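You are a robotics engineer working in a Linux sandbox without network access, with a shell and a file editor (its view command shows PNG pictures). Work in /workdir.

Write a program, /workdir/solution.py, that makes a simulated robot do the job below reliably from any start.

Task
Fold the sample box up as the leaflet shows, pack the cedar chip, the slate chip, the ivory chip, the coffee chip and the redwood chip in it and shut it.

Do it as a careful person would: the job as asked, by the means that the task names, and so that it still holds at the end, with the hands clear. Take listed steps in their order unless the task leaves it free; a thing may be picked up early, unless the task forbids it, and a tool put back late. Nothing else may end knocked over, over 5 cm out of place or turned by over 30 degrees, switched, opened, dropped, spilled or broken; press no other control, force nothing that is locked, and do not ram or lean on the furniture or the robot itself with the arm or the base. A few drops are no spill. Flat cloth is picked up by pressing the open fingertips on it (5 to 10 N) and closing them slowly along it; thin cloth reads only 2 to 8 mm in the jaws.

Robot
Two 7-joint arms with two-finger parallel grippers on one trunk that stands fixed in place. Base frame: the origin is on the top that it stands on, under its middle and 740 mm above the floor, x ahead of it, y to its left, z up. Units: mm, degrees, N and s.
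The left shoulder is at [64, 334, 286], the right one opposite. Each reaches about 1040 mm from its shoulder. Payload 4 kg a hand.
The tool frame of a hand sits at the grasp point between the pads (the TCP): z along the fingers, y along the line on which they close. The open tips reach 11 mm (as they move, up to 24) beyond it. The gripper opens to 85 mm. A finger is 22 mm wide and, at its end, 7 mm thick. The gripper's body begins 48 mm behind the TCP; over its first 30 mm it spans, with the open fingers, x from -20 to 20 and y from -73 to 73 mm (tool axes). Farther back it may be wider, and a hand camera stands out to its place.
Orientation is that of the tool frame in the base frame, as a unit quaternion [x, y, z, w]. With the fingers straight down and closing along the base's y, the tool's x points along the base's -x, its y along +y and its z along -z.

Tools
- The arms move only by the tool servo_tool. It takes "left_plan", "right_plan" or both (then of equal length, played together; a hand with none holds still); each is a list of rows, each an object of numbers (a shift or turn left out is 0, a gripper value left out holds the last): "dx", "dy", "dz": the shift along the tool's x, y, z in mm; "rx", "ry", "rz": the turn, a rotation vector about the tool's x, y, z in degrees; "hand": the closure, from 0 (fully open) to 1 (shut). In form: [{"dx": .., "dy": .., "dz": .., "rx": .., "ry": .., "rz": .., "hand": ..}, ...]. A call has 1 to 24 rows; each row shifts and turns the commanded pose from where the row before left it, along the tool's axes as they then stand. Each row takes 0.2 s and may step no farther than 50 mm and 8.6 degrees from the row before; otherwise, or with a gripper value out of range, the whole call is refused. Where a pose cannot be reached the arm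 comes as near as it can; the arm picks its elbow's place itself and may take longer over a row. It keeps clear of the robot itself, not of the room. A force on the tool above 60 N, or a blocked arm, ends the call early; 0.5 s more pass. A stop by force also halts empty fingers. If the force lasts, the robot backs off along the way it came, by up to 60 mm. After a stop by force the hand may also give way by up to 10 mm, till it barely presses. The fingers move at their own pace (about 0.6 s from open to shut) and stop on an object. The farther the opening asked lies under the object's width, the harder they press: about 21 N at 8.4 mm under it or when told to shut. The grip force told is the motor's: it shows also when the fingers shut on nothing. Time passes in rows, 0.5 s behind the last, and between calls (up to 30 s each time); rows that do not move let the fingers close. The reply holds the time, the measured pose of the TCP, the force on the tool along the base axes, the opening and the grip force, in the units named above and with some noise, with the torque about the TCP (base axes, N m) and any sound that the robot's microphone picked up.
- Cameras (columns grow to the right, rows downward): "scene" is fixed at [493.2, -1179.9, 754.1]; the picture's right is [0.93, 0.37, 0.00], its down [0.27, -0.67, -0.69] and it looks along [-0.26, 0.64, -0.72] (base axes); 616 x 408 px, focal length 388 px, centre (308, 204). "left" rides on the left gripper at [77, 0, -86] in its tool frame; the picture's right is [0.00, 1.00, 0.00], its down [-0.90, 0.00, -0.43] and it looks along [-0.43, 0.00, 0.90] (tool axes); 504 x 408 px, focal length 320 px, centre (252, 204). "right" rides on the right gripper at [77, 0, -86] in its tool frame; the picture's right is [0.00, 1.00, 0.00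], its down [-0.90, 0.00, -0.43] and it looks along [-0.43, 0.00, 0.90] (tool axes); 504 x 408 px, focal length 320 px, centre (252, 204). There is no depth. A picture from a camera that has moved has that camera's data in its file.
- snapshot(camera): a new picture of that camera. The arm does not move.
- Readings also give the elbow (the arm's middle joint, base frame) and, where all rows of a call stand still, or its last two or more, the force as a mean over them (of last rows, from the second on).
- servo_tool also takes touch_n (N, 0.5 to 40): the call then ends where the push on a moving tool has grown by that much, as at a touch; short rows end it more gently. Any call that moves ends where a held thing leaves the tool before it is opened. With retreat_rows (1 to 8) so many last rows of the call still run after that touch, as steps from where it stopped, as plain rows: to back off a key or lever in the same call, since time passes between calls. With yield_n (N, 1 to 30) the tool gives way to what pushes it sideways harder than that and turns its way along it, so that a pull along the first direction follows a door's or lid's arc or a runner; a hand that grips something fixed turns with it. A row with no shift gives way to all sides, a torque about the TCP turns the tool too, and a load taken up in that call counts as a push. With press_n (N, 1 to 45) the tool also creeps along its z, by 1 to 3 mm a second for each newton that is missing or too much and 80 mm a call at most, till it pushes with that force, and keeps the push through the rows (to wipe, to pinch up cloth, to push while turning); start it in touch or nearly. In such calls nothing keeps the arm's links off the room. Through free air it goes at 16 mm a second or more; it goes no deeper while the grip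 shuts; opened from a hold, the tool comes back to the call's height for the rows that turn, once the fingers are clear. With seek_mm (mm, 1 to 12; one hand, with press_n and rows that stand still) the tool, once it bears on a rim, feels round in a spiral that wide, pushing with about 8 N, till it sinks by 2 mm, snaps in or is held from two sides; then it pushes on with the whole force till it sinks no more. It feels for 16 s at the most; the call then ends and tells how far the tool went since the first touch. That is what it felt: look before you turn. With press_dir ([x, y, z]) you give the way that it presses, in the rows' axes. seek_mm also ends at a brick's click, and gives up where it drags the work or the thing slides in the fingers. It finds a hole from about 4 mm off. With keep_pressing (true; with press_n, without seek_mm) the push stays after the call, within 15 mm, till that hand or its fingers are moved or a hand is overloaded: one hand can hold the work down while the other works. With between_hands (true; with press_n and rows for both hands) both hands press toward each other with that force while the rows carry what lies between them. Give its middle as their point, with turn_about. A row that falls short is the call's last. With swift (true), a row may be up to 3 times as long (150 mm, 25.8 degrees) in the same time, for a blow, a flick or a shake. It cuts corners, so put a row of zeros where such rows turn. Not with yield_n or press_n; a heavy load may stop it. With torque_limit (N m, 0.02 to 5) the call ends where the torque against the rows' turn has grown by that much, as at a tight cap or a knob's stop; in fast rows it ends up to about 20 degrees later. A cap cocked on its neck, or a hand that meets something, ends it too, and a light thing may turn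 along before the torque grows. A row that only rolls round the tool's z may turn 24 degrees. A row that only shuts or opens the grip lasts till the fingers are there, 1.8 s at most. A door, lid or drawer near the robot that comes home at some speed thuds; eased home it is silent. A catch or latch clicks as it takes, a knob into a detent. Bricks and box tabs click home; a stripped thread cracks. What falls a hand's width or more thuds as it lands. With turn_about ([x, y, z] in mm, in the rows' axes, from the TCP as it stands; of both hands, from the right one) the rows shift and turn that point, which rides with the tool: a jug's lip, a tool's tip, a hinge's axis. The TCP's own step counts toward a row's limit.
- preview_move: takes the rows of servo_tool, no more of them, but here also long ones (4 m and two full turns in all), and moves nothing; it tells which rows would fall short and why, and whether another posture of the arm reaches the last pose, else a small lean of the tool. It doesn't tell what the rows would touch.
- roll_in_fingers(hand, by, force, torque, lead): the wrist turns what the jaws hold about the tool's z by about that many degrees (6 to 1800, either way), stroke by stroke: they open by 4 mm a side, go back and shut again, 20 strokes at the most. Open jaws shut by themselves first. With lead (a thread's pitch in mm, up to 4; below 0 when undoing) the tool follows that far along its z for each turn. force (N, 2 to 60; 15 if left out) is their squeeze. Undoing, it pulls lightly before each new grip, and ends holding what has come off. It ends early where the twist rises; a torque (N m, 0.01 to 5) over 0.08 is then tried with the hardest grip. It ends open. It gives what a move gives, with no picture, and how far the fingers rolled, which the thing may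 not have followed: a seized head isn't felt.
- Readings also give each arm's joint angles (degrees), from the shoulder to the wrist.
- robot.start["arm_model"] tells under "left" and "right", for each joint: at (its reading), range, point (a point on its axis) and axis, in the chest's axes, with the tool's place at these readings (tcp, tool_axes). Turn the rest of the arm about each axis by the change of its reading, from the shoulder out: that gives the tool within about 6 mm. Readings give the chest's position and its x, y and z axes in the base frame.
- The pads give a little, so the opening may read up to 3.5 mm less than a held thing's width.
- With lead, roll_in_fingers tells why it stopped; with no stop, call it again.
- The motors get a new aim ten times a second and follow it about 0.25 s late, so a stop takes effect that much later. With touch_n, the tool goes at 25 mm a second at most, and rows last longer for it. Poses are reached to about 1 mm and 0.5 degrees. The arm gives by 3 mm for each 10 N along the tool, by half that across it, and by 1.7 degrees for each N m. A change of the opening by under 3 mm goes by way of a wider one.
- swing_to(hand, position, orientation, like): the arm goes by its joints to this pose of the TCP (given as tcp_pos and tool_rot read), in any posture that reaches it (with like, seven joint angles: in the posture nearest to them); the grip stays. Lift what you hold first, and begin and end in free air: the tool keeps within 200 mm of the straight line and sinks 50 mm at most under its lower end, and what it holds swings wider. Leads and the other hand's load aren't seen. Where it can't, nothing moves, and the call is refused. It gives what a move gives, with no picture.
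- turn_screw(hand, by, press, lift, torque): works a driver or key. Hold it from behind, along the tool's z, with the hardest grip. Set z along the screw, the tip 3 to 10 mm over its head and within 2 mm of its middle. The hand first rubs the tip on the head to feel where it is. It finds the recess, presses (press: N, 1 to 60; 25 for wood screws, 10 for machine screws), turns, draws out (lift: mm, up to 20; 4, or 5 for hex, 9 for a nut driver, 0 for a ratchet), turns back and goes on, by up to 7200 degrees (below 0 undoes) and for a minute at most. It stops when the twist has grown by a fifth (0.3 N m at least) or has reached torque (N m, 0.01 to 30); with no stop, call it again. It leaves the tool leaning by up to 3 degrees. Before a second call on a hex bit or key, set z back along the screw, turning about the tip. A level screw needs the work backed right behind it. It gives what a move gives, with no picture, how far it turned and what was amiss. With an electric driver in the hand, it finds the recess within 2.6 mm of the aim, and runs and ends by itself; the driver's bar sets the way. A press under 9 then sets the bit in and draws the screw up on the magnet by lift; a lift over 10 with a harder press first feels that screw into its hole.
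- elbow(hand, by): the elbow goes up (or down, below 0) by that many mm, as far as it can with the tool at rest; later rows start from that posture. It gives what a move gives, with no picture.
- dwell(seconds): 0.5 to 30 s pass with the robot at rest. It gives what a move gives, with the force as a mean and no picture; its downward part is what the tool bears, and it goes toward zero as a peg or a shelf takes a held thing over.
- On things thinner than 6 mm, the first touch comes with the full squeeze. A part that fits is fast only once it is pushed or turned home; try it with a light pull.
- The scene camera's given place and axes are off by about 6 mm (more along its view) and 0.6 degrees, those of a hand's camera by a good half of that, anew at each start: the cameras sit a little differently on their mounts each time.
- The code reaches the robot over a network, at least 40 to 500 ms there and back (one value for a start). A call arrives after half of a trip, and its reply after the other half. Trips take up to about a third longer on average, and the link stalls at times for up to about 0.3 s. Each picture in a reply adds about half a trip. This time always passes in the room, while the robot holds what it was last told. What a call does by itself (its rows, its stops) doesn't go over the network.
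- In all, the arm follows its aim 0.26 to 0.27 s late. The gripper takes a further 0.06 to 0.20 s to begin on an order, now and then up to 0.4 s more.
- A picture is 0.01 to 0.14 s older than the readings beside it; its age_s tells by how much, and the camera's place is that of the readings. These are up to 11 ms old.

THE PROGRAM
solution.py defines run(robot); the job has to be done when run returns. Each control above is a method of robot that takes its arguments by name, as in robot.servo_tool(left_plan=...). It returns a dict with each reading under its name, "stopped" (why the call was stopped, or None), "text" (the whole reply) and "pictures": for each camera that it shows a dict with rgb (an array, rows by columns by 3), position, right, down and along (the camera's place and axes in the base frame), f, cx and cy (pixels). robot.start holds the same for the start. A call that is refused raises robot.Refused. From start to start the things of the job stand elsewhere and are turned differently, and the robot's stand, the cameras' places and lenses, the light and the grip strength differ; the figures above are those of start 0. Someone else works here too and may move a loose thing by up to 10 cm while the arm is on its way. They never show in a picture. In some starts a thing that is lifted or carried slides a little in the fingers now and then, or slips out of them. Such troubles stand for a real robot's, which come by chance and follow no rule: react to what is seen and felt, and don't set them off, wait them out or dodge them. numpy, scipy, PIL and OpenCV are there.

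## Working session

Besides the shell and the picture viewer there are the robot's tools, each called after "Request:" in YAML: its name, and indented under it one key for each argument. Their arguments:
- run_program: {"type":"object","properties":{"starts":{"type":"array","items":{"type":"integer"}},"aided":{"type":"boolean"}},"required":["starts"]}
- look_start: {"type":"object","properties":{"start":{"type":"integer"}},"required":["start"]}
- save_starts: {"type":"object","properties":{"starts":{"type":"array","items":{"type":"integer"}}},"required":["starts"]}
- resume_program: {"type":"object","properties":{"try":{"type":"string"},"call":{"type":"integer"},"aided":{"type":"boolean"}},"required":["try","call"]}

Start 0 reads:
time_s: 0.0
left_tcp_pos: [452.8, -79.6, 341.7]
left_tool_rot: [0.0, 1.0, 0.0, 0.0]
left_force: [-0.3, 0.0, 0.0]
left_moment: [0.03, -0.03, -0.03]
left_width: 85.3
left_gripper_force: 0.1
left_joint angles: [49.3, 37.1, 7.9, 47.5, -4.8, 95.6, 136.6]
left_elbow: [229.9, 139.1, 619.8]
right_tcp_pos: [450.6, -602.5, 240.1]
right_tool_rot: [0.0, 1.0, 0.0, 0.0]
right_force: [0.5, -0.1, -0.1]
right_moment: [0.01, -0.03, 0.02]
right_width: 85.3
right_gripper_force: 0.2
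right_joint angles: [-21.6, 26.3, 20.4, 86.1, -9.5, 69.3, -136.5]
right_elbow: [231.7, -407.2, 660.8]
chest position: [-0.1, 0.0, 285.8]
chest axes: [[1.0, -0.0002, 0.0], [0.0002, 1.0, 0.0], [0.0, 0.0, 1.0]]
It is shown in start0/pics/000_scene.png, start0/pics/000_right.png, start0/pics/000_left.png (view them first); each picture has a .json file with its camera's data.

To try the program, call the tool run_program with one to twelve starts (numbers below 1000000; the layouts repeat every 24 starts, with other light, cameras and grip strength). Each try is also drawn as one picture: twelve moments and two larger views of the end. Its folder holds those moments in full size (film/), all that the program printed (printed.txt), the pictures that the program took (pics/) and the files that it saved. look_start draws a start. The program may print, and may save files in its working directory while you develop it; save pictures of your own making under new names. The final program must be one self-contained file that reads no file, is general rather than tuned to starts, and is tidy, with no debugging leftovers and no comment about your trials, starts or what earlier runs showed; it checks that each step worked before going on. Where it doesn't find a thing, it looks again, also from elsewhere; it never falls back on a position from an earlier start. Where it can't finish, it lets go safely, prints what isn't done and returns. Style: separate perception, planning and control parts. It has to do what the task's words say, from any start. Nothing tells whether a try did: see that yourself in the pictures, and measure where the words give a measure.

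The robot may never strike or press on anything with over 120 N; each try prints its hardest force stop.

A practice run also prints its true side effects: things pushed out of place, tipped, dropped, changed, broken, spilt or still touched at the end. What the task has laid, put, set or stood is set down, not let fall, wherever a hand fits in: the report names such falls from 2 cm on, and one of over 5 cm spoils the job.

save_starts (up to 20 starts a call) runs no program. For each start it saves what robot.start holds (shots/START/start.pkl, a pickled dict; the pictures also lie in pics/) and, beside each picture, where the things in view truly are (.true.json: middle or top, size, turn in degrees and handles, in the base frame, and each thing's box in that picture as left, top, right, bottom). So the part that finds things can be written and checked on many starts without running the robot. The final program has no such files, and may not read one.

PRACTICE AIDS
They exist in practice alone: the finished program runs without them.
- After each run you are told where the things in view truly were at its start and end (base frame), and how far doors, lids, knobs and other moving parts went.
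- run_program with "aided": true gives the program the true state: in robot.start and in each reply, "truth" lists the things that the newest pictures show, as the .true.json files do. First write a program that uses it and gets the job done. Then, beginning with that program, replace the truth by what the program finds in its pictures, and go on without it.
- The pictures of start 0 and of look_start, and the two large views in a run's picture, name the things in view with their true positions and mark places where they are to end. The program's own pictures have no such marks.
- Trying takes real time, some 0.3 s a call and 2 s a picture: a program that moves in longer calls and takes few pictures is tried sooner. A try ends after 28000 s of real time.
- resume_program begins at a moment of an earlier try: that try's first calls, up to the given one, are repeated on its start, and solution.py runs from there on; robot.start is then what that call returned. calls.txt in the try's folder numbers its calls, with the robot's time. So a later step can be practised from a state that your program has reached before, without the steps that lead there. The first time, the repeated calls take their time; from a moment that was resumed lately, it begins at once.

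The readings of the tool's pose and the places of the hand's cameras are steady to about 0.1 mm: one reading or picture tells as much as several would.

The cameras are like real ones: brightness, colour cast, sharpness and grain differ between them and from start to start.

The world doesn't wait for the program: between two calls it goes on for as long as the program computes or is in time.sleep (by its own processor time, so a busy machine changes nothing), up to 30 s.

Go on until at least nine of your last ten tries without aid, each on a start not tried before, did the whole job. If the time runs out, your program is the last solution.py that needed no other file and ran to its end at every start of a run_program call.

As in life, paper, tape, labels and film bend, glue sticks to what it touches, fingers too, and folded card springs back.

```bash
cd /workdir; ls -laR . | head -50; cat start0/pics/*.json; nproc; python3 -V
```

```text
.:
total 16
drwxr-xr-x  4 agent agent 4096 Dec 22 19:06 .
drwxr-xr-x 22 root  root  4096 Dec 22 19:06 ..
drwxr-xr-x  2 agent agent 4096 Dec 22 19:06 pics
drwxr-xr-x  3 agent agent 4096 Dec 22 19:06 start0

./pics:
total 8
drwxr-xr-x 2 agent agent 4096 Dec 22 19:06 .
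drwxr-xr-x 4 agent agent 4096 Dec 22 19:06 ..

./start0:
total 12
drwxr-xr-x 3 agent agent 4096 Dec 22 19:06 .
drwxr-xr-x 4 agent agent 4096 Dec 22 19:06 ..
drwxr-xr-x 2 agent agent 4096 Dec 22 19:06 pics

./start0/pics:
total 776
drwxr-xr-x 2 agent agent   4096 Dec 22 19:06 .
drwxr-xr-x 3 agent agent   4096 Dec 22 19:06 ..
-rw-r--r-- 1 agent agent    189 Jan  1  1970 000_left.json
-rw-r--r-- 1 agent agent 203680 Jan  1  1970 000_left.png
-rw-r--r-- 1 agent agent    192 Jan  1  1970 000_right.json
-rw-r--r-- 1 agent agent 224765 Jan  1  1970 000_right.png
-rw-r--r-- 1 agent agent    195 Jan  1  1970 000_scene.json
-rw-r--r-- 1 agent agent 343914 Jan  1  1970 000_scene.png
{"position": [376.1, -79.8, 427.2], "right": [0.001, 1.0, 0.0003], "down": [0.902, -0.0009, 0.4317], "along": [0.4317, -0.0002, -0.902], "f": 319.5, "cx": 252.0, "cy": 204.0, "age_s": 0.05}{"position": [373.7, -602.7, 326.7], "right": [0.0007, 1.0, 0.0008], "down": [0.9021, -0.0009, 0.4317], "along": [0.4317, 0.0005, -0.9021], "f": 319.5, "cx": 252.0, "cy": 204.0, "age_s": 0.04}{"position": [493.2, -1179.9, 754.1], "right": [0.9291, 0.3698, 0.0], "down": [0.2676, -0.6724, -0.6901], "along": [-0.2552, 0.6412, -0.7237], "f": 388.3, "cx": 308.0, "cy": 204.0, "age_s": 0.03}2
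Python 3.13.15
```

View /workdir/start0/pics/000_scene.png

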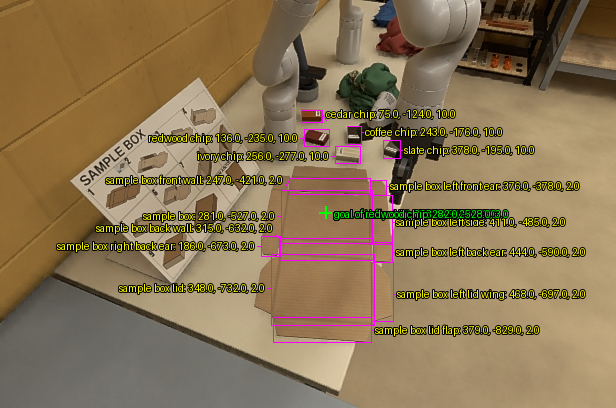

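View /workdir/start0/pics/000_right.png

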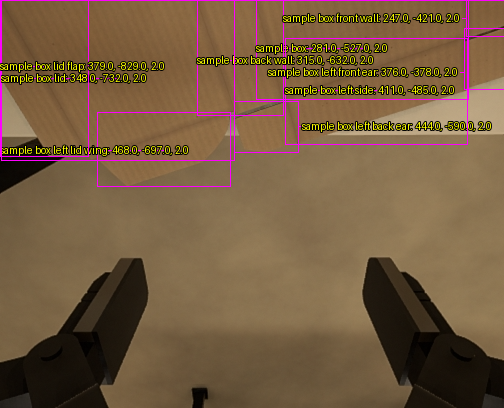

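View /workdir/start0/pics/000_left.png

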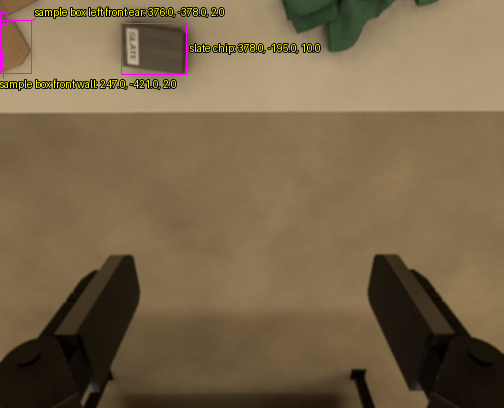

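Request:
save_starts:
  starts: [0,1,2,3,4,5,6,7,8,9,10,11]

```text
shots/0: start.pkl, pics/000_scene.true.json, pics/000_right.true.json, pics/000_left.true.json
shots/1: start.pkl, pics/000_scene.true.json, pics/000_right.true.json, pics/000_left.true.json
shots/2: start.pkl, pics/000_scene.true.json, pics/000_right.true.json, pics/000_left.true.json
shots/3: start.pkl, pics/000_scene.true.json, pics/000_right.true.json, pics/000_left.true.json
shots/4: start.pkl, pics/000_scene.true.json, pics/000_right.true.json, pics/000_left.true.json
shots/5: start.pkl, pics/000_scene.true.json, pics/000_right.true.json, pics/000_left.true.json
shots/6: start.pkl, pics/000_scene.true.json, pics/000_right.true.json, pics/000_left.true.json
shots/7: start.pkl, pics/000_scene.true.json, pics/000_right.true.json, pics/000_left.true.json
shots/8: start.pkl, pics/000_scene.true.json, pics/000_right.true.json, pics/000_left.true.json
shots/9: start.pkl, pics/000_scene.true.json, pics/000_right.true.json, pics/000_left.true.json
shots/10: start.pkl, pics/000_scene.true.json, pics/000_right.true.json, pics/000_left.true.json
shots/11: start.pkl, pics/000_scene.true.json, pics/000_right.true.json, pics/000_left.true.json
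```

Request:
save_starts:
  starts: [12,13,14,15,16,17,18,19,20,21,22,23]

```text
shots/12: start.pkl, pics/000_scene.true.json, pics/000_right.true.json, pics/000_left.true.json
shots/13: start.pkl, pics/000_scene.true.json, pics/000_right.true.json, pics/000_left.true.json
shots/14: start.pkl, pics/000_scene.true.json, pics/000_right.true.json, pics/000_left.true.json
shots/15: start.pkl, pics/000_scene.true.json, pics/000_right.true.json, pics/000_left.true.json
shots/16: start.pkl, pics/000_scene.true.json, pics/000_right.true.json, pics/000_left.true.json
shots/17: start.pkl, pics/000_scene.true.json, pics/000_right.true.json, pics/000_left.true.json
shots/18: start.pkl, pics/000_scene.true.json, pics/000_right.true.json, pics/000_left.true.json
shots/19: start.pkl, pics/000_scene.true.json, pics/000_right.true.json, pics/000_left.true.json
shots/20: start.pkl, pics/000_scene.true.json, pics/000_right.true.json, pics/000_left.true.json
shots/21: start.pkl, pics/000_scene.true.json, pics/000_right.true.json, pics/000_left.true.json
shots/22: start.pkl, pics/000_scene.true.json, pics/000_right.true.json, pics/000_left.true.json
shots/23: start.pkl, pics/000_scene.true.json, pics/000_right.true.json, pics/000_left.true.json
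```

```bash
cd /workdir; ls -R shots/0; cat shots/0/pics/000_scene.true.json; python3 -c "
import pickle
d=pickle.load(open('shots/0/start.pkl','rb'))
for k,v in d.items():
    if k!='pictures': print(k, v)
print({k:{a:(b if a!='rgb' else b.shape) for a,b in v.items()} for k,v in d['pictures'].items()})
"; pip list 2>/dev/null
```

```text
shots/0:
pics
start.pkl

shots/0/pics:
000_left.json
000_left.png
000_left.true.json
000_right.json
000_right.png
000_right.true.json
000_scene.json
000_scene.png
000_scene.true.json
{"time_s": 0.0, "things": [{"name": "sample box", "centre": [281.0, -527.0, 2.0], "size": [223.0, 173.0, 3.0], "yaw": -162.0, "tilt": 0, "foot_top_z": [0.0, 3.0], "box": [281, 190, 372, 243]}, {"name": "cedar chip", "centre": [75.0, -124.0, 10.0], "size": [45.0, 70.0, 19.0], "yaw": 111.0, "tilt": 0, "foot_top_z": [0.0, 19.0], "box": [301, 110, 322, 122]}, {"name": "sample box inside", "top": [282.0, -528.0, 3.0], "size": [196.0, 136.0], "yaw": -162.0}, {"name": "slate chip", "centre": [378.0, -195.0, 10.0], "size": [45.0, 70.0, 19.0], "yaw": -8.0, "tilt": 0, "foot_top_z": [0.0, 19.0], "box": [383, 140, 400, 158]}, {"name": "ivory chip", "centre": [256.0, -277.0, 10.0], "size": [45.0, 70.0, 19.0], "yaw": -79.0, "tilt": 0, "foot_top_z": [0.0, 19.0], "box": [335, 146, 360, 163]}, {"name": "coffee chip", "centre": [243.0, -176.0, 10.0], "size": [45.0, 70.0, 19.0], "yaw": 18.0, "tilt": 0, "foot_top_z": [0.0, 19.0], "box": [347, 126, 361, 144]}, {"name": "redwood chip", "centre": [136.0, -235.0, 10.0], "size": [45.0, 70.0, 19.0], "yaw": 88.0, "tilt": 0, "foot_top_z": [0.0, 19.0], "box": [304, 129, 329, 146]}, {"name": "sample box left back ear", "centre": [444.0, -590.0, 2.0], "handles": [[441.0, -612.0, 2.0]], "moves": "turns", "axis": [-0.95, -0.31, 0.0], "pivot":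 [437.0, -564.0, 2.0], "now": 0.0, "shut_open": [90.0, 0.0], "box": [373, 242, 392, 262]}, {"name": "sample box left lid wing", "centre": [468.0, -697.0, 2.0], "handles": [[484.0, -703.0, 2.0]], "moves": "turns", "axis": [0.31, -0.95, 0.0], "pivot": [450.0, -700.0, 2.0], "now": 0.0, "shut_open": [90.0, 0.0], "box": [371, 262, 393, 321]}, {"name": "sample box left side", "centre": [411.0, -485.0, 2.0], "moves": "turns", "axis": [0.31, -0.95, 0.0], "pivot": [388.0, -492.0, 2.0], "now": 0.0, "shut_open": [90.0, 0.0], "box": [369, 195, 392, 244]}, {"name": "sample box back wall", "centre": [315.0, -632.0, 2.0], "moves": "turns", "axis": [-0.95, -0.31, 0.0], "pivot": [308.0, -609.0, 2.0], "now": -0.0, "shut_open": [90.0, 0.0], "box": [279, 238, 373, 260]}, {"name": "sample box lid", "centre": [348.0, -732.0, 2.0], "moves": "turns", "axis": [-0.95, -0.31, 0.0], "pivot": [323.0, -655.0, 2.0], "now": -0.0, "shut_open": [90.0, 0.0], "box": [271, 254, 374, 325]}, {"name": "sample box left front ear", "centre": [376.0, -378.0, 2.0], "handles": [[360.0, -359.0, 2.0]], "moves": "turns", "axis": [0.95, 0.31, 0.0], "pivot": [386.0, -406.0, 2.0], "now": -0.0, "shut_open": [90.0, 0.0], "box": [370, 180, 386, 195]}, {"name": "sample box lid flap", "centre": [379.0, -829.0, 2.0], "handles": [[383.0, -840.0, 2.0]], "moves": "turns", "axis": [-0.95, -0.31, 0.0], "pivot": [373.0, -810.0, 2.0], "now": 0.0, "shut_open": [90.0, 0.0], "box": [273, 317, 371, 342]}, {"name": "sample box front wall", "centre": [247.0, -421.0, 2.0], "moves": "turns", "axis": [0.95, 0.31, 0.0], "pivot": [255.0, -444.0, 2.0], "now": -0.0, "shut_open": [90.0, 0.0], "box": [289, 178, 370, 194]}, {"name": "sample box right back ear", "centre": [186.0, -673.0, 2.0], "handles": [[197.0, -691.0, 2.0]], "moves": "turns", "axis":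 [-0.95, -0.31, 0.0], "pivot": [177.0, -648.0, 2.0], "now": 0.0, "shut_open": [90.0, 0.0], "box": [261, 236, 280, 256]}]}stopped None
text time_s: 0.0
left_tcp_pos: [452.8, -79.6, 341.7]
left_tool_rot: [0.0, 1.0, 0.0, 0.0]
left_force: [-0.3, 0.0, 0.0]
left_moment: [0.03, -0.03, -0.03]
left_width: 85.3
left_gripper_force: 0.1
left_joint angles: [49.3, 37.1, 7.9, 47.5, -4.8, 95.6, 136.6]
left_elbow: [229.9, 139.1, 619.8]
right_tcp_pos: [450.6, -602.5, 240.1]
right_tool_rot: [0.0, 1.0, 0.0, 0.0]
right_force: [0.5, -0.1, -0.1]
right_moment: [0.01, -0.03, 0.02]
right_width: 85.3
right_gripper_force: 0.2
right_joint angles: [-21.6, 26.3, 20.4, 86.1, -9.5, 69.3, -136.5]
right_elbow: [231.7, -407.2, 660.8]
chest position: [-0.1, 0.0, 285.8]
chest axes: [[1.0, -0.0002, 0.0], [0.0002, 1.0, 0.0], [0.0, 0.0, 1.0]]
time_s 0.0
left_tcp_pos [452.8, -79.6, 341.7]
left_tool_rot [0.0, 1.0, 0.0, 0.0]
left_force [-0.3, 0.0, 0.0]
left_moment [0.03, -0.03, -0.03]
left_width 85.3
left_gripper_force 0.1
left_joint angles [49.3, 37.1, 7.9, 47.5, -4.8, 95.6, 136.6]
left_elbow [229.9, 139.1, 619.8]
right_tcp_pos [450.6, -602.5, 240.1]
right_tool_rot [0.0, 1.0, 0.0, 0.0]
right_force [0.5, -0.1, -0.1]
right_moment [0.01, -0.03, 0.02]
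right_width 85.3
right_gripper_force 0.2
right_joint angles [-21.6, 26.3, 20.4, 86.1, -9.5, 69.3, -136.5]
right_elbow [231.7, -407.2, 660.8]
chest position [-0.1, 0.0, 285.8]
chest axes [[1.0, -0.0002, 0.0], [0.0002, 1.0, 0.0], [0.0, 0.0, 1.0]]
arm_model {'left': {'at': [49.3, 37.13, 7.94, 47.48, -4.81, 95.62, 136.58], 'range': [[-175.0, 175.0], [-126.0, 126.0], [-175.0, 175.0], [2.0, 145.0], [-175.0, 175.0], [-117.0, 117.0], [-175.0, 175.0]], 'point': [[60.0, 330.0, -128.3], [64.1, 333.5, 0.0], [151.7, 241.4, 167.8], [230.2, 140.5, 335.0], [376.5, -6.8, 354.9], [452.9, -79.4, 365.3], [452.8, -79.5, 197.9]], 'axis': [[0.0, 0.0, -1.0], [0.7581, 0.6521, 0.0], [0.3936, -0.4576, 0.7973], [0.6791, 0.7293, 0.0833], [0.7227, -0.6842, 0.0982], [0.6875, 0.7262, -0.0001], [0.0001, -0.0002, -1.0]], 'slides': [False, False, False, False, False, False, False], 'tcp': [452.8, -79.6, 55.8], 'tool_axes': [[-1.0, 0.0003, -0.0001], [0.0003, 1.0, -0.0002], [0.0001, -0.0002, -1.0]]}, 'right': {'at': [-21.65, 26.34, 20.43, 86.08, -9.53, 69.3, -136.49], 'range': [[-175.0, 175.0], [-126.0, 126.0], [-175.0, 175.0], [2.0, 145.0], [-175.0, 175.0], [-117.0, 117.0], [-175.0, 175.0]], 'point': [[60.0, -330.0, -128.3], [58.0, -335.0, 0.0], [142.4, -375.4, 188.6], [233.2, -405.0, 376.1], [378.7, -534.4, 301.5], [450.7, -602.5, 264.0], [450.8, -602.4, 96.6]], 'axis': [[0.0, 0.0, 1.0], [0.3689, 0.9295, 0.0], [-0.4124, 0.1637, -0.8962], [0.6365, 0.7555, -0.1549], [-0.6784, 0.644, 0.3535], [0.6885, 0.7252, 0.0], [-0.0001, 0.0, 1.0]], 'slides': [False, False, False, False, False, False, False], 'tcp': [450.8, -602.4, -45.5], 'tool_axes': [[-1.0, 0.0001, -0.0001], [0.0001, 1.0, 0.0], [0.0001, 0.0, -1.0]]}}
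{'scene': {'position': array([  493.2, -1179.9,   754.1]), 'right': array([0.9291, 0.3698, 0.    ]), 'down': array([ 0.2676, -0.6724, -0.6901]), 'along': array([-0.2552,  0.6412, -0.7237]), 'f': 388.3, 'cx': 308.0, 'cy': 204.0, 'age_s': 0.03, 'rgb': (408, 616, 3)}, 'right': {'position': array([ 373.7, -602.7,  326.7]), 'right': array([7.e-04, 1.e+00, 8.e-04]), 'down': array([ 9.021e-01, -9.000e-04,  4.317e-01]), 'along': array([ 4.317e-01,  5.000e-04, -9.021e-01]), 'f': 319.5, 'cx': 252.0, 'cy': 204.0, 'age_s': 0.04, 'rgb': (408, 504, 3)}, 'left': {'position': array([376.1, -79.8, 427.2]), 'right': array([1.e-03, 1.e+00, 3.e-04]), 'down': array([ 9.020e-01, -9.000e-04,  4.317e-01]), 'along': array([ 4.317e-01, -2.000e-04, -9.020e-01]), 'f': 319.5, 'cx': 252.0, 'cy': 204.0, 'age_s': 0.05, 'rgb': (408, 504, 3)}}
```

```bash
cd /workdir; python3 -c "
import cv2, numpy as np
for k in range(2):
    ims=[cv2.imread(f'shots/{i}/pics/000_scene.png') for i in range(k*12,k*12+12)]
    rows=[np.hstack(ims[r*3:r*3+3]) for r in range(4)]
    cv2.imwrite(f'pics/all{k}.png',np.vstack(rows))
im=cv2.imread('shots/0/pics/000_scene.png')
cv2.imwrite('pics/s0.png',cv2.resize(im[60:360,50:450],None,fx=4,fy=4,interpolation=cv2.INTER_CUBIC))
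import json
for i in range(24):
    t=json.load(open(f'shots/{i}/pics/000_scene.true.json'))['things']
    c=json.load(open(f'shots/{i}/pics/000_scene.json'))
    print(i,c['position'])
    for x in t:
        if 'size' in x: print('    ',x['name'],x.get('centre',x.get('top')),x['size'],x['yaw'])
"; python3 -c "import numpy, scipy, cv2, PIL; print(numpy.__version__, scipy.__version__, cv2.__version__)"; python3 -c "import matplotlib"; python3 -c "import mujoco"; free -g
```

```text
0 [493.2, -1179.9, 754.1]
     sample box [281.0, -527.0, 2.0] [223.0, 173.0, 3.0] -162.0
     cedar chip [75.0, -124.0, 10.0] [45.0, 70.0, 19.0] 111.0
     sample box inside [282.0, -528.0, 3.0] [196.0, 136.0] -162.0
     slate chip [378.0, -195.0, 10.0] [45.0, 70.0, 19.0] -8.0
     ivory chip [256.0, -277.0, 10.0] [45.0, 70.0, 19.0] -79.0
     coffee chip [243.0, -176.0, 10.0] [45.0, 70.0, 19.0] 18.0
     redwood chip [136.0, -235.0, 10.0] [45.0, 70.0, 19.0] 88.0
1 [343.5, -1430.0, 795.5]
     sample box [275.0, -756.0, 2.0] [223.0, 173.0, 3.0] 161.0
     cedar chip [368.0, -376.0, 10.0] [45.0, 70.0, 19.0] -52.0
     sample box inside [274.0, -758.0, 3.0] [196.0, 136.0] 161.0
     slate chip [316.0, -260.0, 10.0] [45.0, 70.0, 19.0] 137.0
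     ivory chip [189.0, -441.0, 10.0] [45.0, 70.0, 19.0] -157.0
     coffee chip [156.0, -239.0, 10.0] [45.0, 70.0, 19.0] 83.0
     redwood chip [153.0, -333.0, 10.0] [45.0, 70.0, 19.0] -178.0
     leaflet [-64.0, -649.0, 133.0] [420.0, 193.0, 265.0] 72.0
2 [497.3, -1491.7, 945.5]
     sample box [285.0, -547.0, 2.0] [223.0, 173.0, 3.0] -179.0
     cedar chip [235.0, -258.0, 10.0] [45.0, 70.0, 19.0] -21.0
     sample box inside [285.0, -548.0, 3.0] [196.0, 136.0] -179.0
     slate chip [335.0, -249.0, 10.0] [45.0, 70.0, 19.0] -178.0
     ivory chip [273.0, -144.0, 10.0] [45.0, 70.0, 19.0] 155.0
     coffee chip [152.0, -151.0, 10.0] [45.0, 70.0, 19.0] -4.0
     redwood chip [144.0, -254.0, 10.0] [45.0, 70.0, 19.0] -98.0
3 [789.8, 395.3, 953.5]
     sample box [289.0, -526.0, 2.0] [223.0, 173.0, 3.0] -165.0
     cedar chip [304.0, -269.0, 10.0] [45.0, 70.0, 19.0] 113.0
     sample box inside [290.0, -528.0, 3.0] [196.0, 136.0] -165.0
     slate chip [390.0, -124.0, 10.0] [45.0, 70.0, 19.0] 46.0
     ivory chip [224.0, -144.0, 10.0] [45.0, 70.0, 19.0] 160.0
     coffee chip [31.0, -172.0, 10.0] [45.0, 70.0, 19.0] 56.0
     redwood chip [185.0, -259.0, 10.0] [45.0, 70.0, 19.0] 61.0
4 [-91.6, 1120.0, 785.0]
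     sample box [141.0, 637.0, 2.0] [223.0, 173.0, 3.0] 155.0
     cedar chip [166.0, 257.0, 10.0] [45.0, 70.0, 19.0] -173.0
     sample box inside [140.0, 636.0, 3.0] [196.0, 136.0] 155.0
     slate chip [284.0, 257.0, 10.0] [45.0, 70.0, 19.0] -13.0
     ivory chip [44.0, 221.0, 10.0] [45.0, 70.0, 19.0] -70.0
     coffee chip [376.0, 313.0, 10.0] [45.0, 70.0, 19.0] -179.0
     redwood chip [287.0, 351.0, 10.0] [45.0, 70.0, 19.0] -73.0
     leaflet [480.0, 654.0, 133.0] [420.0, 193.0, 265.0] -81.0
5 [395.1, -1505.6, 934.7]
     sample box [239.0, -503.0, 2.0] [223.0, 173.0, 3.0] 173.0
     cedar chip [328.0, -184.0, 10.0] [45.0, 70.0, 19.0] 175.0
     sample box inside [239.0, -505.0, 3.0] [196.0, 136.0] 173.0
     slate chip [313.0, -76.0, 10.0] [45.0, 70.0, 19.0] -138.0
     ivory chip [167.0, -237.0, 10.0] [45.0, 70.0, 19.0] -156.0
     coffee chip [74.0, -126.0, 10.0] [45.0, 70.0, 19.0] 117.0
     redwood chip [181.0, -86.0, 10.0] [45.0, 70.0, 19.0] -46.0
6 [-101.0, -37.8, 804.8]
     sample box [204.0, -469.0, 2.0] [223.0, 173.0, 3.0] 179.0
     cedar chip [364.0, -170.0, 10.0] [45.0, 70.0, 19.0] 81.0
     slate chip [360.0, -3.0, 10.0] [45.0, 70.0, 19.0] -80.0
     ivory chip [244.0, -188.0, 10.0] [45.0, 70.0, 19.0] 138.0
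     coffee chip [167.0, -73.0, 10.0] [45.0, 70.0, 19.0] 65.0
     redwood chip [103.0, -168.0, 10.0] [45.0, 70.0, 19.0] 35.0
7 [378.5, -1122.6, 806.6]
     sample box [201.0, -491.0, 2.0] [223.0, 173.0, 3.0] 180.0
     cedar chip [202.0, -180.0, 10.0] [45.0, 70.0, 19.0] -119.0
     sample box inside [201.0, -492.0, 3.0] [196.0, 136.0] 180.0
     slate chip [118.0, -212.0, 10.0] [45.0, 70.0, 19.0] 4.0
     ivory chip [308.0, -50.0, 10.0] [45.0, 70.0, 19.0] -99.0
     coffee chip [327.0, -200.0, 10.0] [45.0, 70.0, 19.0] -105.0
     redwood chip [114.0, -84.0, 10.0] [45.0, 70.0, 19.0] -31.0
8 [401.1, -1098.1, 757.6]
     sample box [198.0, -501.0, 2.0] [223.0, 173.0, 3.0] -177.0
     cedar chip [219.0, -113.0, 10.0] [45.0, 70.0, 19.0] 79.0
     sample box inside [198.0, -503.0, 3.0] [196.0, 136.0] -177.0
     slate chip [337.0, -223.0, 10.0] [45.0, 70.0, 19.0] 142.0
     ivory chip [236.0, -248.0, 10.0] [45.0, 70.0, 19.0] 103.0
     coffee chip [70.0, -91.0, 10.0] [45.0, 70.0, 19.0] 115.0
     redwood chip [34.0, -206.0, 10.0] [45.0, 70.0, 19.0] -101.0
9 [722.8, 64.7, 817.8]
     sample box [271.0, -547.0, 2.0] [223.0, 173.0, 3.0] 163.0
     cedar chip [398.0, -181.0, 10.0] [45.0, 70.0, 19.0] -129.0
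     sample box inside [271.0, -548.0, 3.0] [196.0, 136.0] 163.0
     slate chip [97.0, -204.0, 10.0] [45.0, 70.0, 19.0] -25.0
     ivory chip [371.0, -291.0, 10.0] [45.0, 70.0, 19.0] 32.0
     coffee chip [284.0, -180.0, 10.0] [45.0, 70.0, 19.0] -166.0
     redwood chip [192.0, -137.0, 10.0] [45.0, 70.0, 19.0] -117.0
10 [379.0, -1174.3, 749.5]
     sample box [207.0, -497.0, 2.0] [223.0, 173.0, 3.0] -169.0
     cedar chip [214.0, -222.0, 10.0] [45.0, 70.0, 19.0] 60.0
     sample box inside [207.0, -499.0, 3.0] [196.0, 136.0] -169.0
     slate chip [334.0, -216.0, 10.0] [45.0, 70.0, 19.0] -110.0
     ivory chip [301.0, -40.0, 10.0] [45.0, 70.0, 19.0] -85.0
     coffee chip [103.0, -129.0, 10.0] [45.0, 70.0, 19.0] -49.0
11 [398.7, -1089.2, 888.3]
     sample box [159.0, -533.0, 2.0] [223.0, 173.0, 3.0] 162.0
     cedar chip [269.0, -210.0, 10.0] [45.0, 70.0, 19.0] -76.0
     sample box inside [159.0, -535.0, 3.0] [196.0, 136.0] 162.0
     slate chip [262.0, -65.0, 10.0] [45.0, 70.0, 19.0] 85.0
     ivory chip [170.0, -206.0, 10.0] [45.0, 70.0, 19.0] 107.0
     coffee chip [99.0, -120.0, 10.0] [45.0, 70.0, 19.0] 122.0
     redwood chip [67.0, -229.0, 10.0] [45.0, 70.0, 19.0] 33.0
12 [552.7, -1090.6, 786.3]
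     sample box [233.0, -523.0, 2.0] [223.0, 173.0, 3.0] 157.0
     cedar chip [290.0, -267.0, 10.0] [45.0, 70.0, 19.0] -171.0
     sample box inside [232.0, -524.0, 3.0] [196.0, 136.0] 157.0
     slate chip [339.0, -144.0, 10.0] [45.0, 70.0, 19.0] 18.0
     ivory chip [48.0, -206.0, 10.0] [45.0, 70.0, 19.0] -40.0
     coffee chip [133.0, -61.0, 10.0] [45.0, 70.0, 19.0] 140.0
     redwood chip [202.0, -183.0, 10.0] [45.0, 70.0, 19.0] 118.0
13 [392.0, -1077.4, 739.9]
     sample box [278.0, -432.0, 2.0] [223.0, 173.0, 3.0] -169.0
     cedar chip [312.0, -31.0, 10.0] [45.0, 70.0, 19.0] -117.0
     sample box inside [279.0, -433.0, 3.0] [196.0, 136.0] -169.0
     slate chip [384.0, -128.0, 10.0] [45.0, 70.0, 19.0] 121.0
     ivory chip [188.0, -202.0, 10.0] [45.0, 70.0, 19.0] 22.0
     coffee chip [84.0, -143.0, 10.0] [45.0, 70.0, 19.0] 170.0
     redwood chip [197.0, -37.0, 10.0] [45.0, 70.0, 19.0] -122.0
14 [1161.1, -73.3, 890.6]
     sample box [506.0, -317.0, 2.0] [223.0, 173.0, 3.0] -127.0
     cedar chip [345.0, -90.0, 10.0] [45.0, 70.0, 19.0] -42.0
     sample box inside [507.0, -318.0, 3.0] [196.0, 136.0] -127.0
     slate chip [134.0, -145.0, 10.0] [45.0, 70.0, 19.0] 45.0
     ivory chip [385.0, 70.0, 10.0] [45.0, 70.0, 19.0] 132.0
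     coffee chip [491.0, -56.0, 10.0] [45.0, 70.0, 19.0] 165.0
     redwood chip [259.0, -35.0, 10.0] [45.0, 70.0, 19.0] 159.0
     leaflet [281.0, -500.0, 133.0] [420.0, 193.0, 265.0] 149.0
15 [882.2, 15.1, 757.9]
     sample box [158.0, -625.0, 2.0] [223.0, 173.0, 3.0] -172.0
     cedar chip [369.0, -511.0, 10.0] [45.0, 70.0, 19.0] 74.0
     sample box inside [159.0, -626.0, 3.0] [196.0, 136.0] -172.0
     slate chip [281.0, -382.0, 10.0] [45.0, 70.0, 19.0] 86.0
     ivory chip [182.0, -377.0, 10.0] [45.0, 70.0, 19.0] 124.0
     coffee chip [313.0, -238.0, 10.0] [45.0, 70.0, 19.0] 85.0
     redwood chip [180.0, -265.0, 10.0] [45.0, 70.0, 19.0] 167.0
16 [510.1, -997.4, 918.1]
     sample box [304.0, -552.0, 2.0] [223.0, 173.0, 3.0] -169.0
     cedar chip [177.0, -273.0, 10.0] [45.0, 70.0, 19.0] 17.0
     sample box inside [304.0, -554.0, 3.0] [196.0, 136.0] -169.0
     slate chip [383.0, -248.0, 10.0] [45.0, 70.0, 19.0] -65.0
     ivory chip [282.0, -222.0, 10.0] [45.0, 70.0, 19.0] 82.0
     coffee chip [343.0, -133.0, 10.0] [45.0, 70.0, 19.0] 54.0
     redwood chip [103.0, -166.0, 10.0] [45.0, 70.0, 19.0] 105.0
17 [27.3, 1187.1, 802.2]
     sample box [171.0, 545.0, 2.0] [223.0, 173.0, 3.0] 33.0
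     cedar chip [132.0, 233.0, 10.0] [45.0, 70.0, 19.0] 179.0
     sample box inside [170.0, 547.0, 3.0] [196.0, 136.0] 33.0
     slate chip [5.0, 139.0, 10.0] [45.0, 70.0, 19.0] 111.0
     ivory chip [285.0, 213.0, 10.0] [45.0, 70.0, 19.0] -100.0
     coffee chip [147.0, 70.0, 10.0] [45.0, 70.0, 19.0] 117.0
     redwood chip [281.0, 84.0, 10.0] [45.0, 70.0, 19.0] 153.0
     leaflet [490.0, 461.0, 133.0] [420.0, 193.0, 265.0] -96.0
18 [236.4, -1400.0, 695.4]
     sample box [318.0, -671.0, 2.0] [223.0, 173.0, 3.0] 179.0
     cedar chip [283.0, -331.0, 10.0] [45.0, 70.0, 19.0] -67.0
     sample box inside [318.0, -672.0, 3.0] [196.0, 136.0] 179.0
     slate chip [381.0, -377.0, 10.0] [45.0, 70.0, 19.0] -84.0
     ivory chip [174.0, -216.0, 10.0] [45.0, 70.0, 19.0] -12.0
     coffee chip [296.0, -231.0, 10.0] [45.0, 70.0, 19.0] -48.0
     redwood chip [164.0, -332.0, 10.0] [45.0, 70.0, 19.0] -3.0
19 [915.7, -68.6, 623.3]
     sample box [254.0, -521.0, 2.0] [223.0, 173.0, 3.0] -175.0
     cedar chip [336.0, -250.0, 10.0] [45.0, 70.0, 19.0] 133.0
     sample box inside [254.0, -523.0, 3.0] [196.0, 136.0] -175.0
     slate chip [414.0, -157.0, 10.0] [45.0, 70.0, 19.0] 1.0
     ivory chip [133.0, -109.0, 10.0] [45.0, 70.0, 19.0] -110.0
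     coffee chip [274.0, -149.0, 10.0] [45.0, 70.0, 19.0] -157.0
     redwood chip [122.0, -242.0, 10.0] [45.0, 70.0, 19.0] 107.0
20 [741.8, -1234.9, 676.8]
     sample box [261.0, -619.0, 2.0] [223.0, 173.0, 3.0] 175.0
     cedar chip [169.0, -301.0, 10.0] [45.0, 70.0, 19.0] 171.0
     sample box inside [261.0, -621.0, 3.0] [196.0, 136.0] 175.0
     slate chip [299.0, -144.0, 10.0] [45.0, 70.0, 19.0] 147.0
     ivory chip [344.0, -253.0, 10.0] [45.0, 70.0, 19.0] -150.0
     coffee chip [168.0, -168.0, 10.0] [45.0, 70.0, 19.0] -68.0
21 [951.8, -1608.0, 1168.1]
     sample box [236.0, -461.0, 2.0] [223.0, 173.0, 3.0] -177.0
     cedar chip [88.0, -191.0, 10.0] [45.0, 70.0, 19.0] 15.0
     sample box inside [236.0, -463.0, 3.0] [196.0, 136.0] -177.0
     slate chip [150.0, -90.0, 10.0] [45.0, 70.0, 19.0] -121.0
     ivory chip [332.0, -144.0, 10.0] [45.0, 70.0, 19.0] -176.0
     coffee chip [188.0, -193.0, 10.0] [45.0, 70.0, 19.0] 33.0
     redwood chip [24.0, -101.0, 10.0] [45.0, 70.0, 19.0] 77.0
22 [1346.1, -395.1, 625.3]
     sample box [581.0, -249.0, 2.0] [223.0, 173.0, 3.0] -167.0
     cedar chip [143.0, -159.0, 10.0] [45.0, 70.0, 19.0] 21.0
     sample box inside [582.0, -251.0, 3.0] [196.0, 136.0] -167.0
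     slate chip [407.0, 106.0, 10.0] [45.0, 70.0, 19.0] 13.0
     ivory chip [317.0, -210.0, 10.0] [45.0, 70.0, 19.0] 143.0
     coffee chip [295.0, -42.0, 10.0] [45.0, 70.0, 19.0] 17.0
     redwood chip [429.0, -11.0, 10.0] [45.0, 70.0, 19.0] -131.0
     leaflet [290.0, -567.0, 133.0] [420.0, 193.0, 265.0] 137.0
23 [334.6, -1116.9, 888.7]
     sample box [165.0, -532.0, 2.0] [223.0, 173.0, 3.0] -146.0
     cedar chip [316.0, -271.0, 10.0] [45.0, 70.0, 19.0] 145.0
     sample box inside [166.0, -534.0, 3.0] [196.0, 136.0] -146.0
     slate chip [286.0, -63.0, 10.0] [45.0, 70.0, 19.0] -147.0
     ivory chip [206.0, -120.0, 10.0] [45.0, 70.0, 19.0] 173.0
     redwood chip [198.0, -242.0, 10.0] [45.0, 70.0, 19.0] -101.0
2.3.5 1.16.1 4.12.0
               total        used        free      shared  buff/cache   available
Mem:               3           0           3           0           0           3
Swap:              0           0           0Traceback (most recent call last):
  File "<string>", line 1, in <module>
    import matplotlib
ModuleNotFoundError: No module named 'matplotlib'
```

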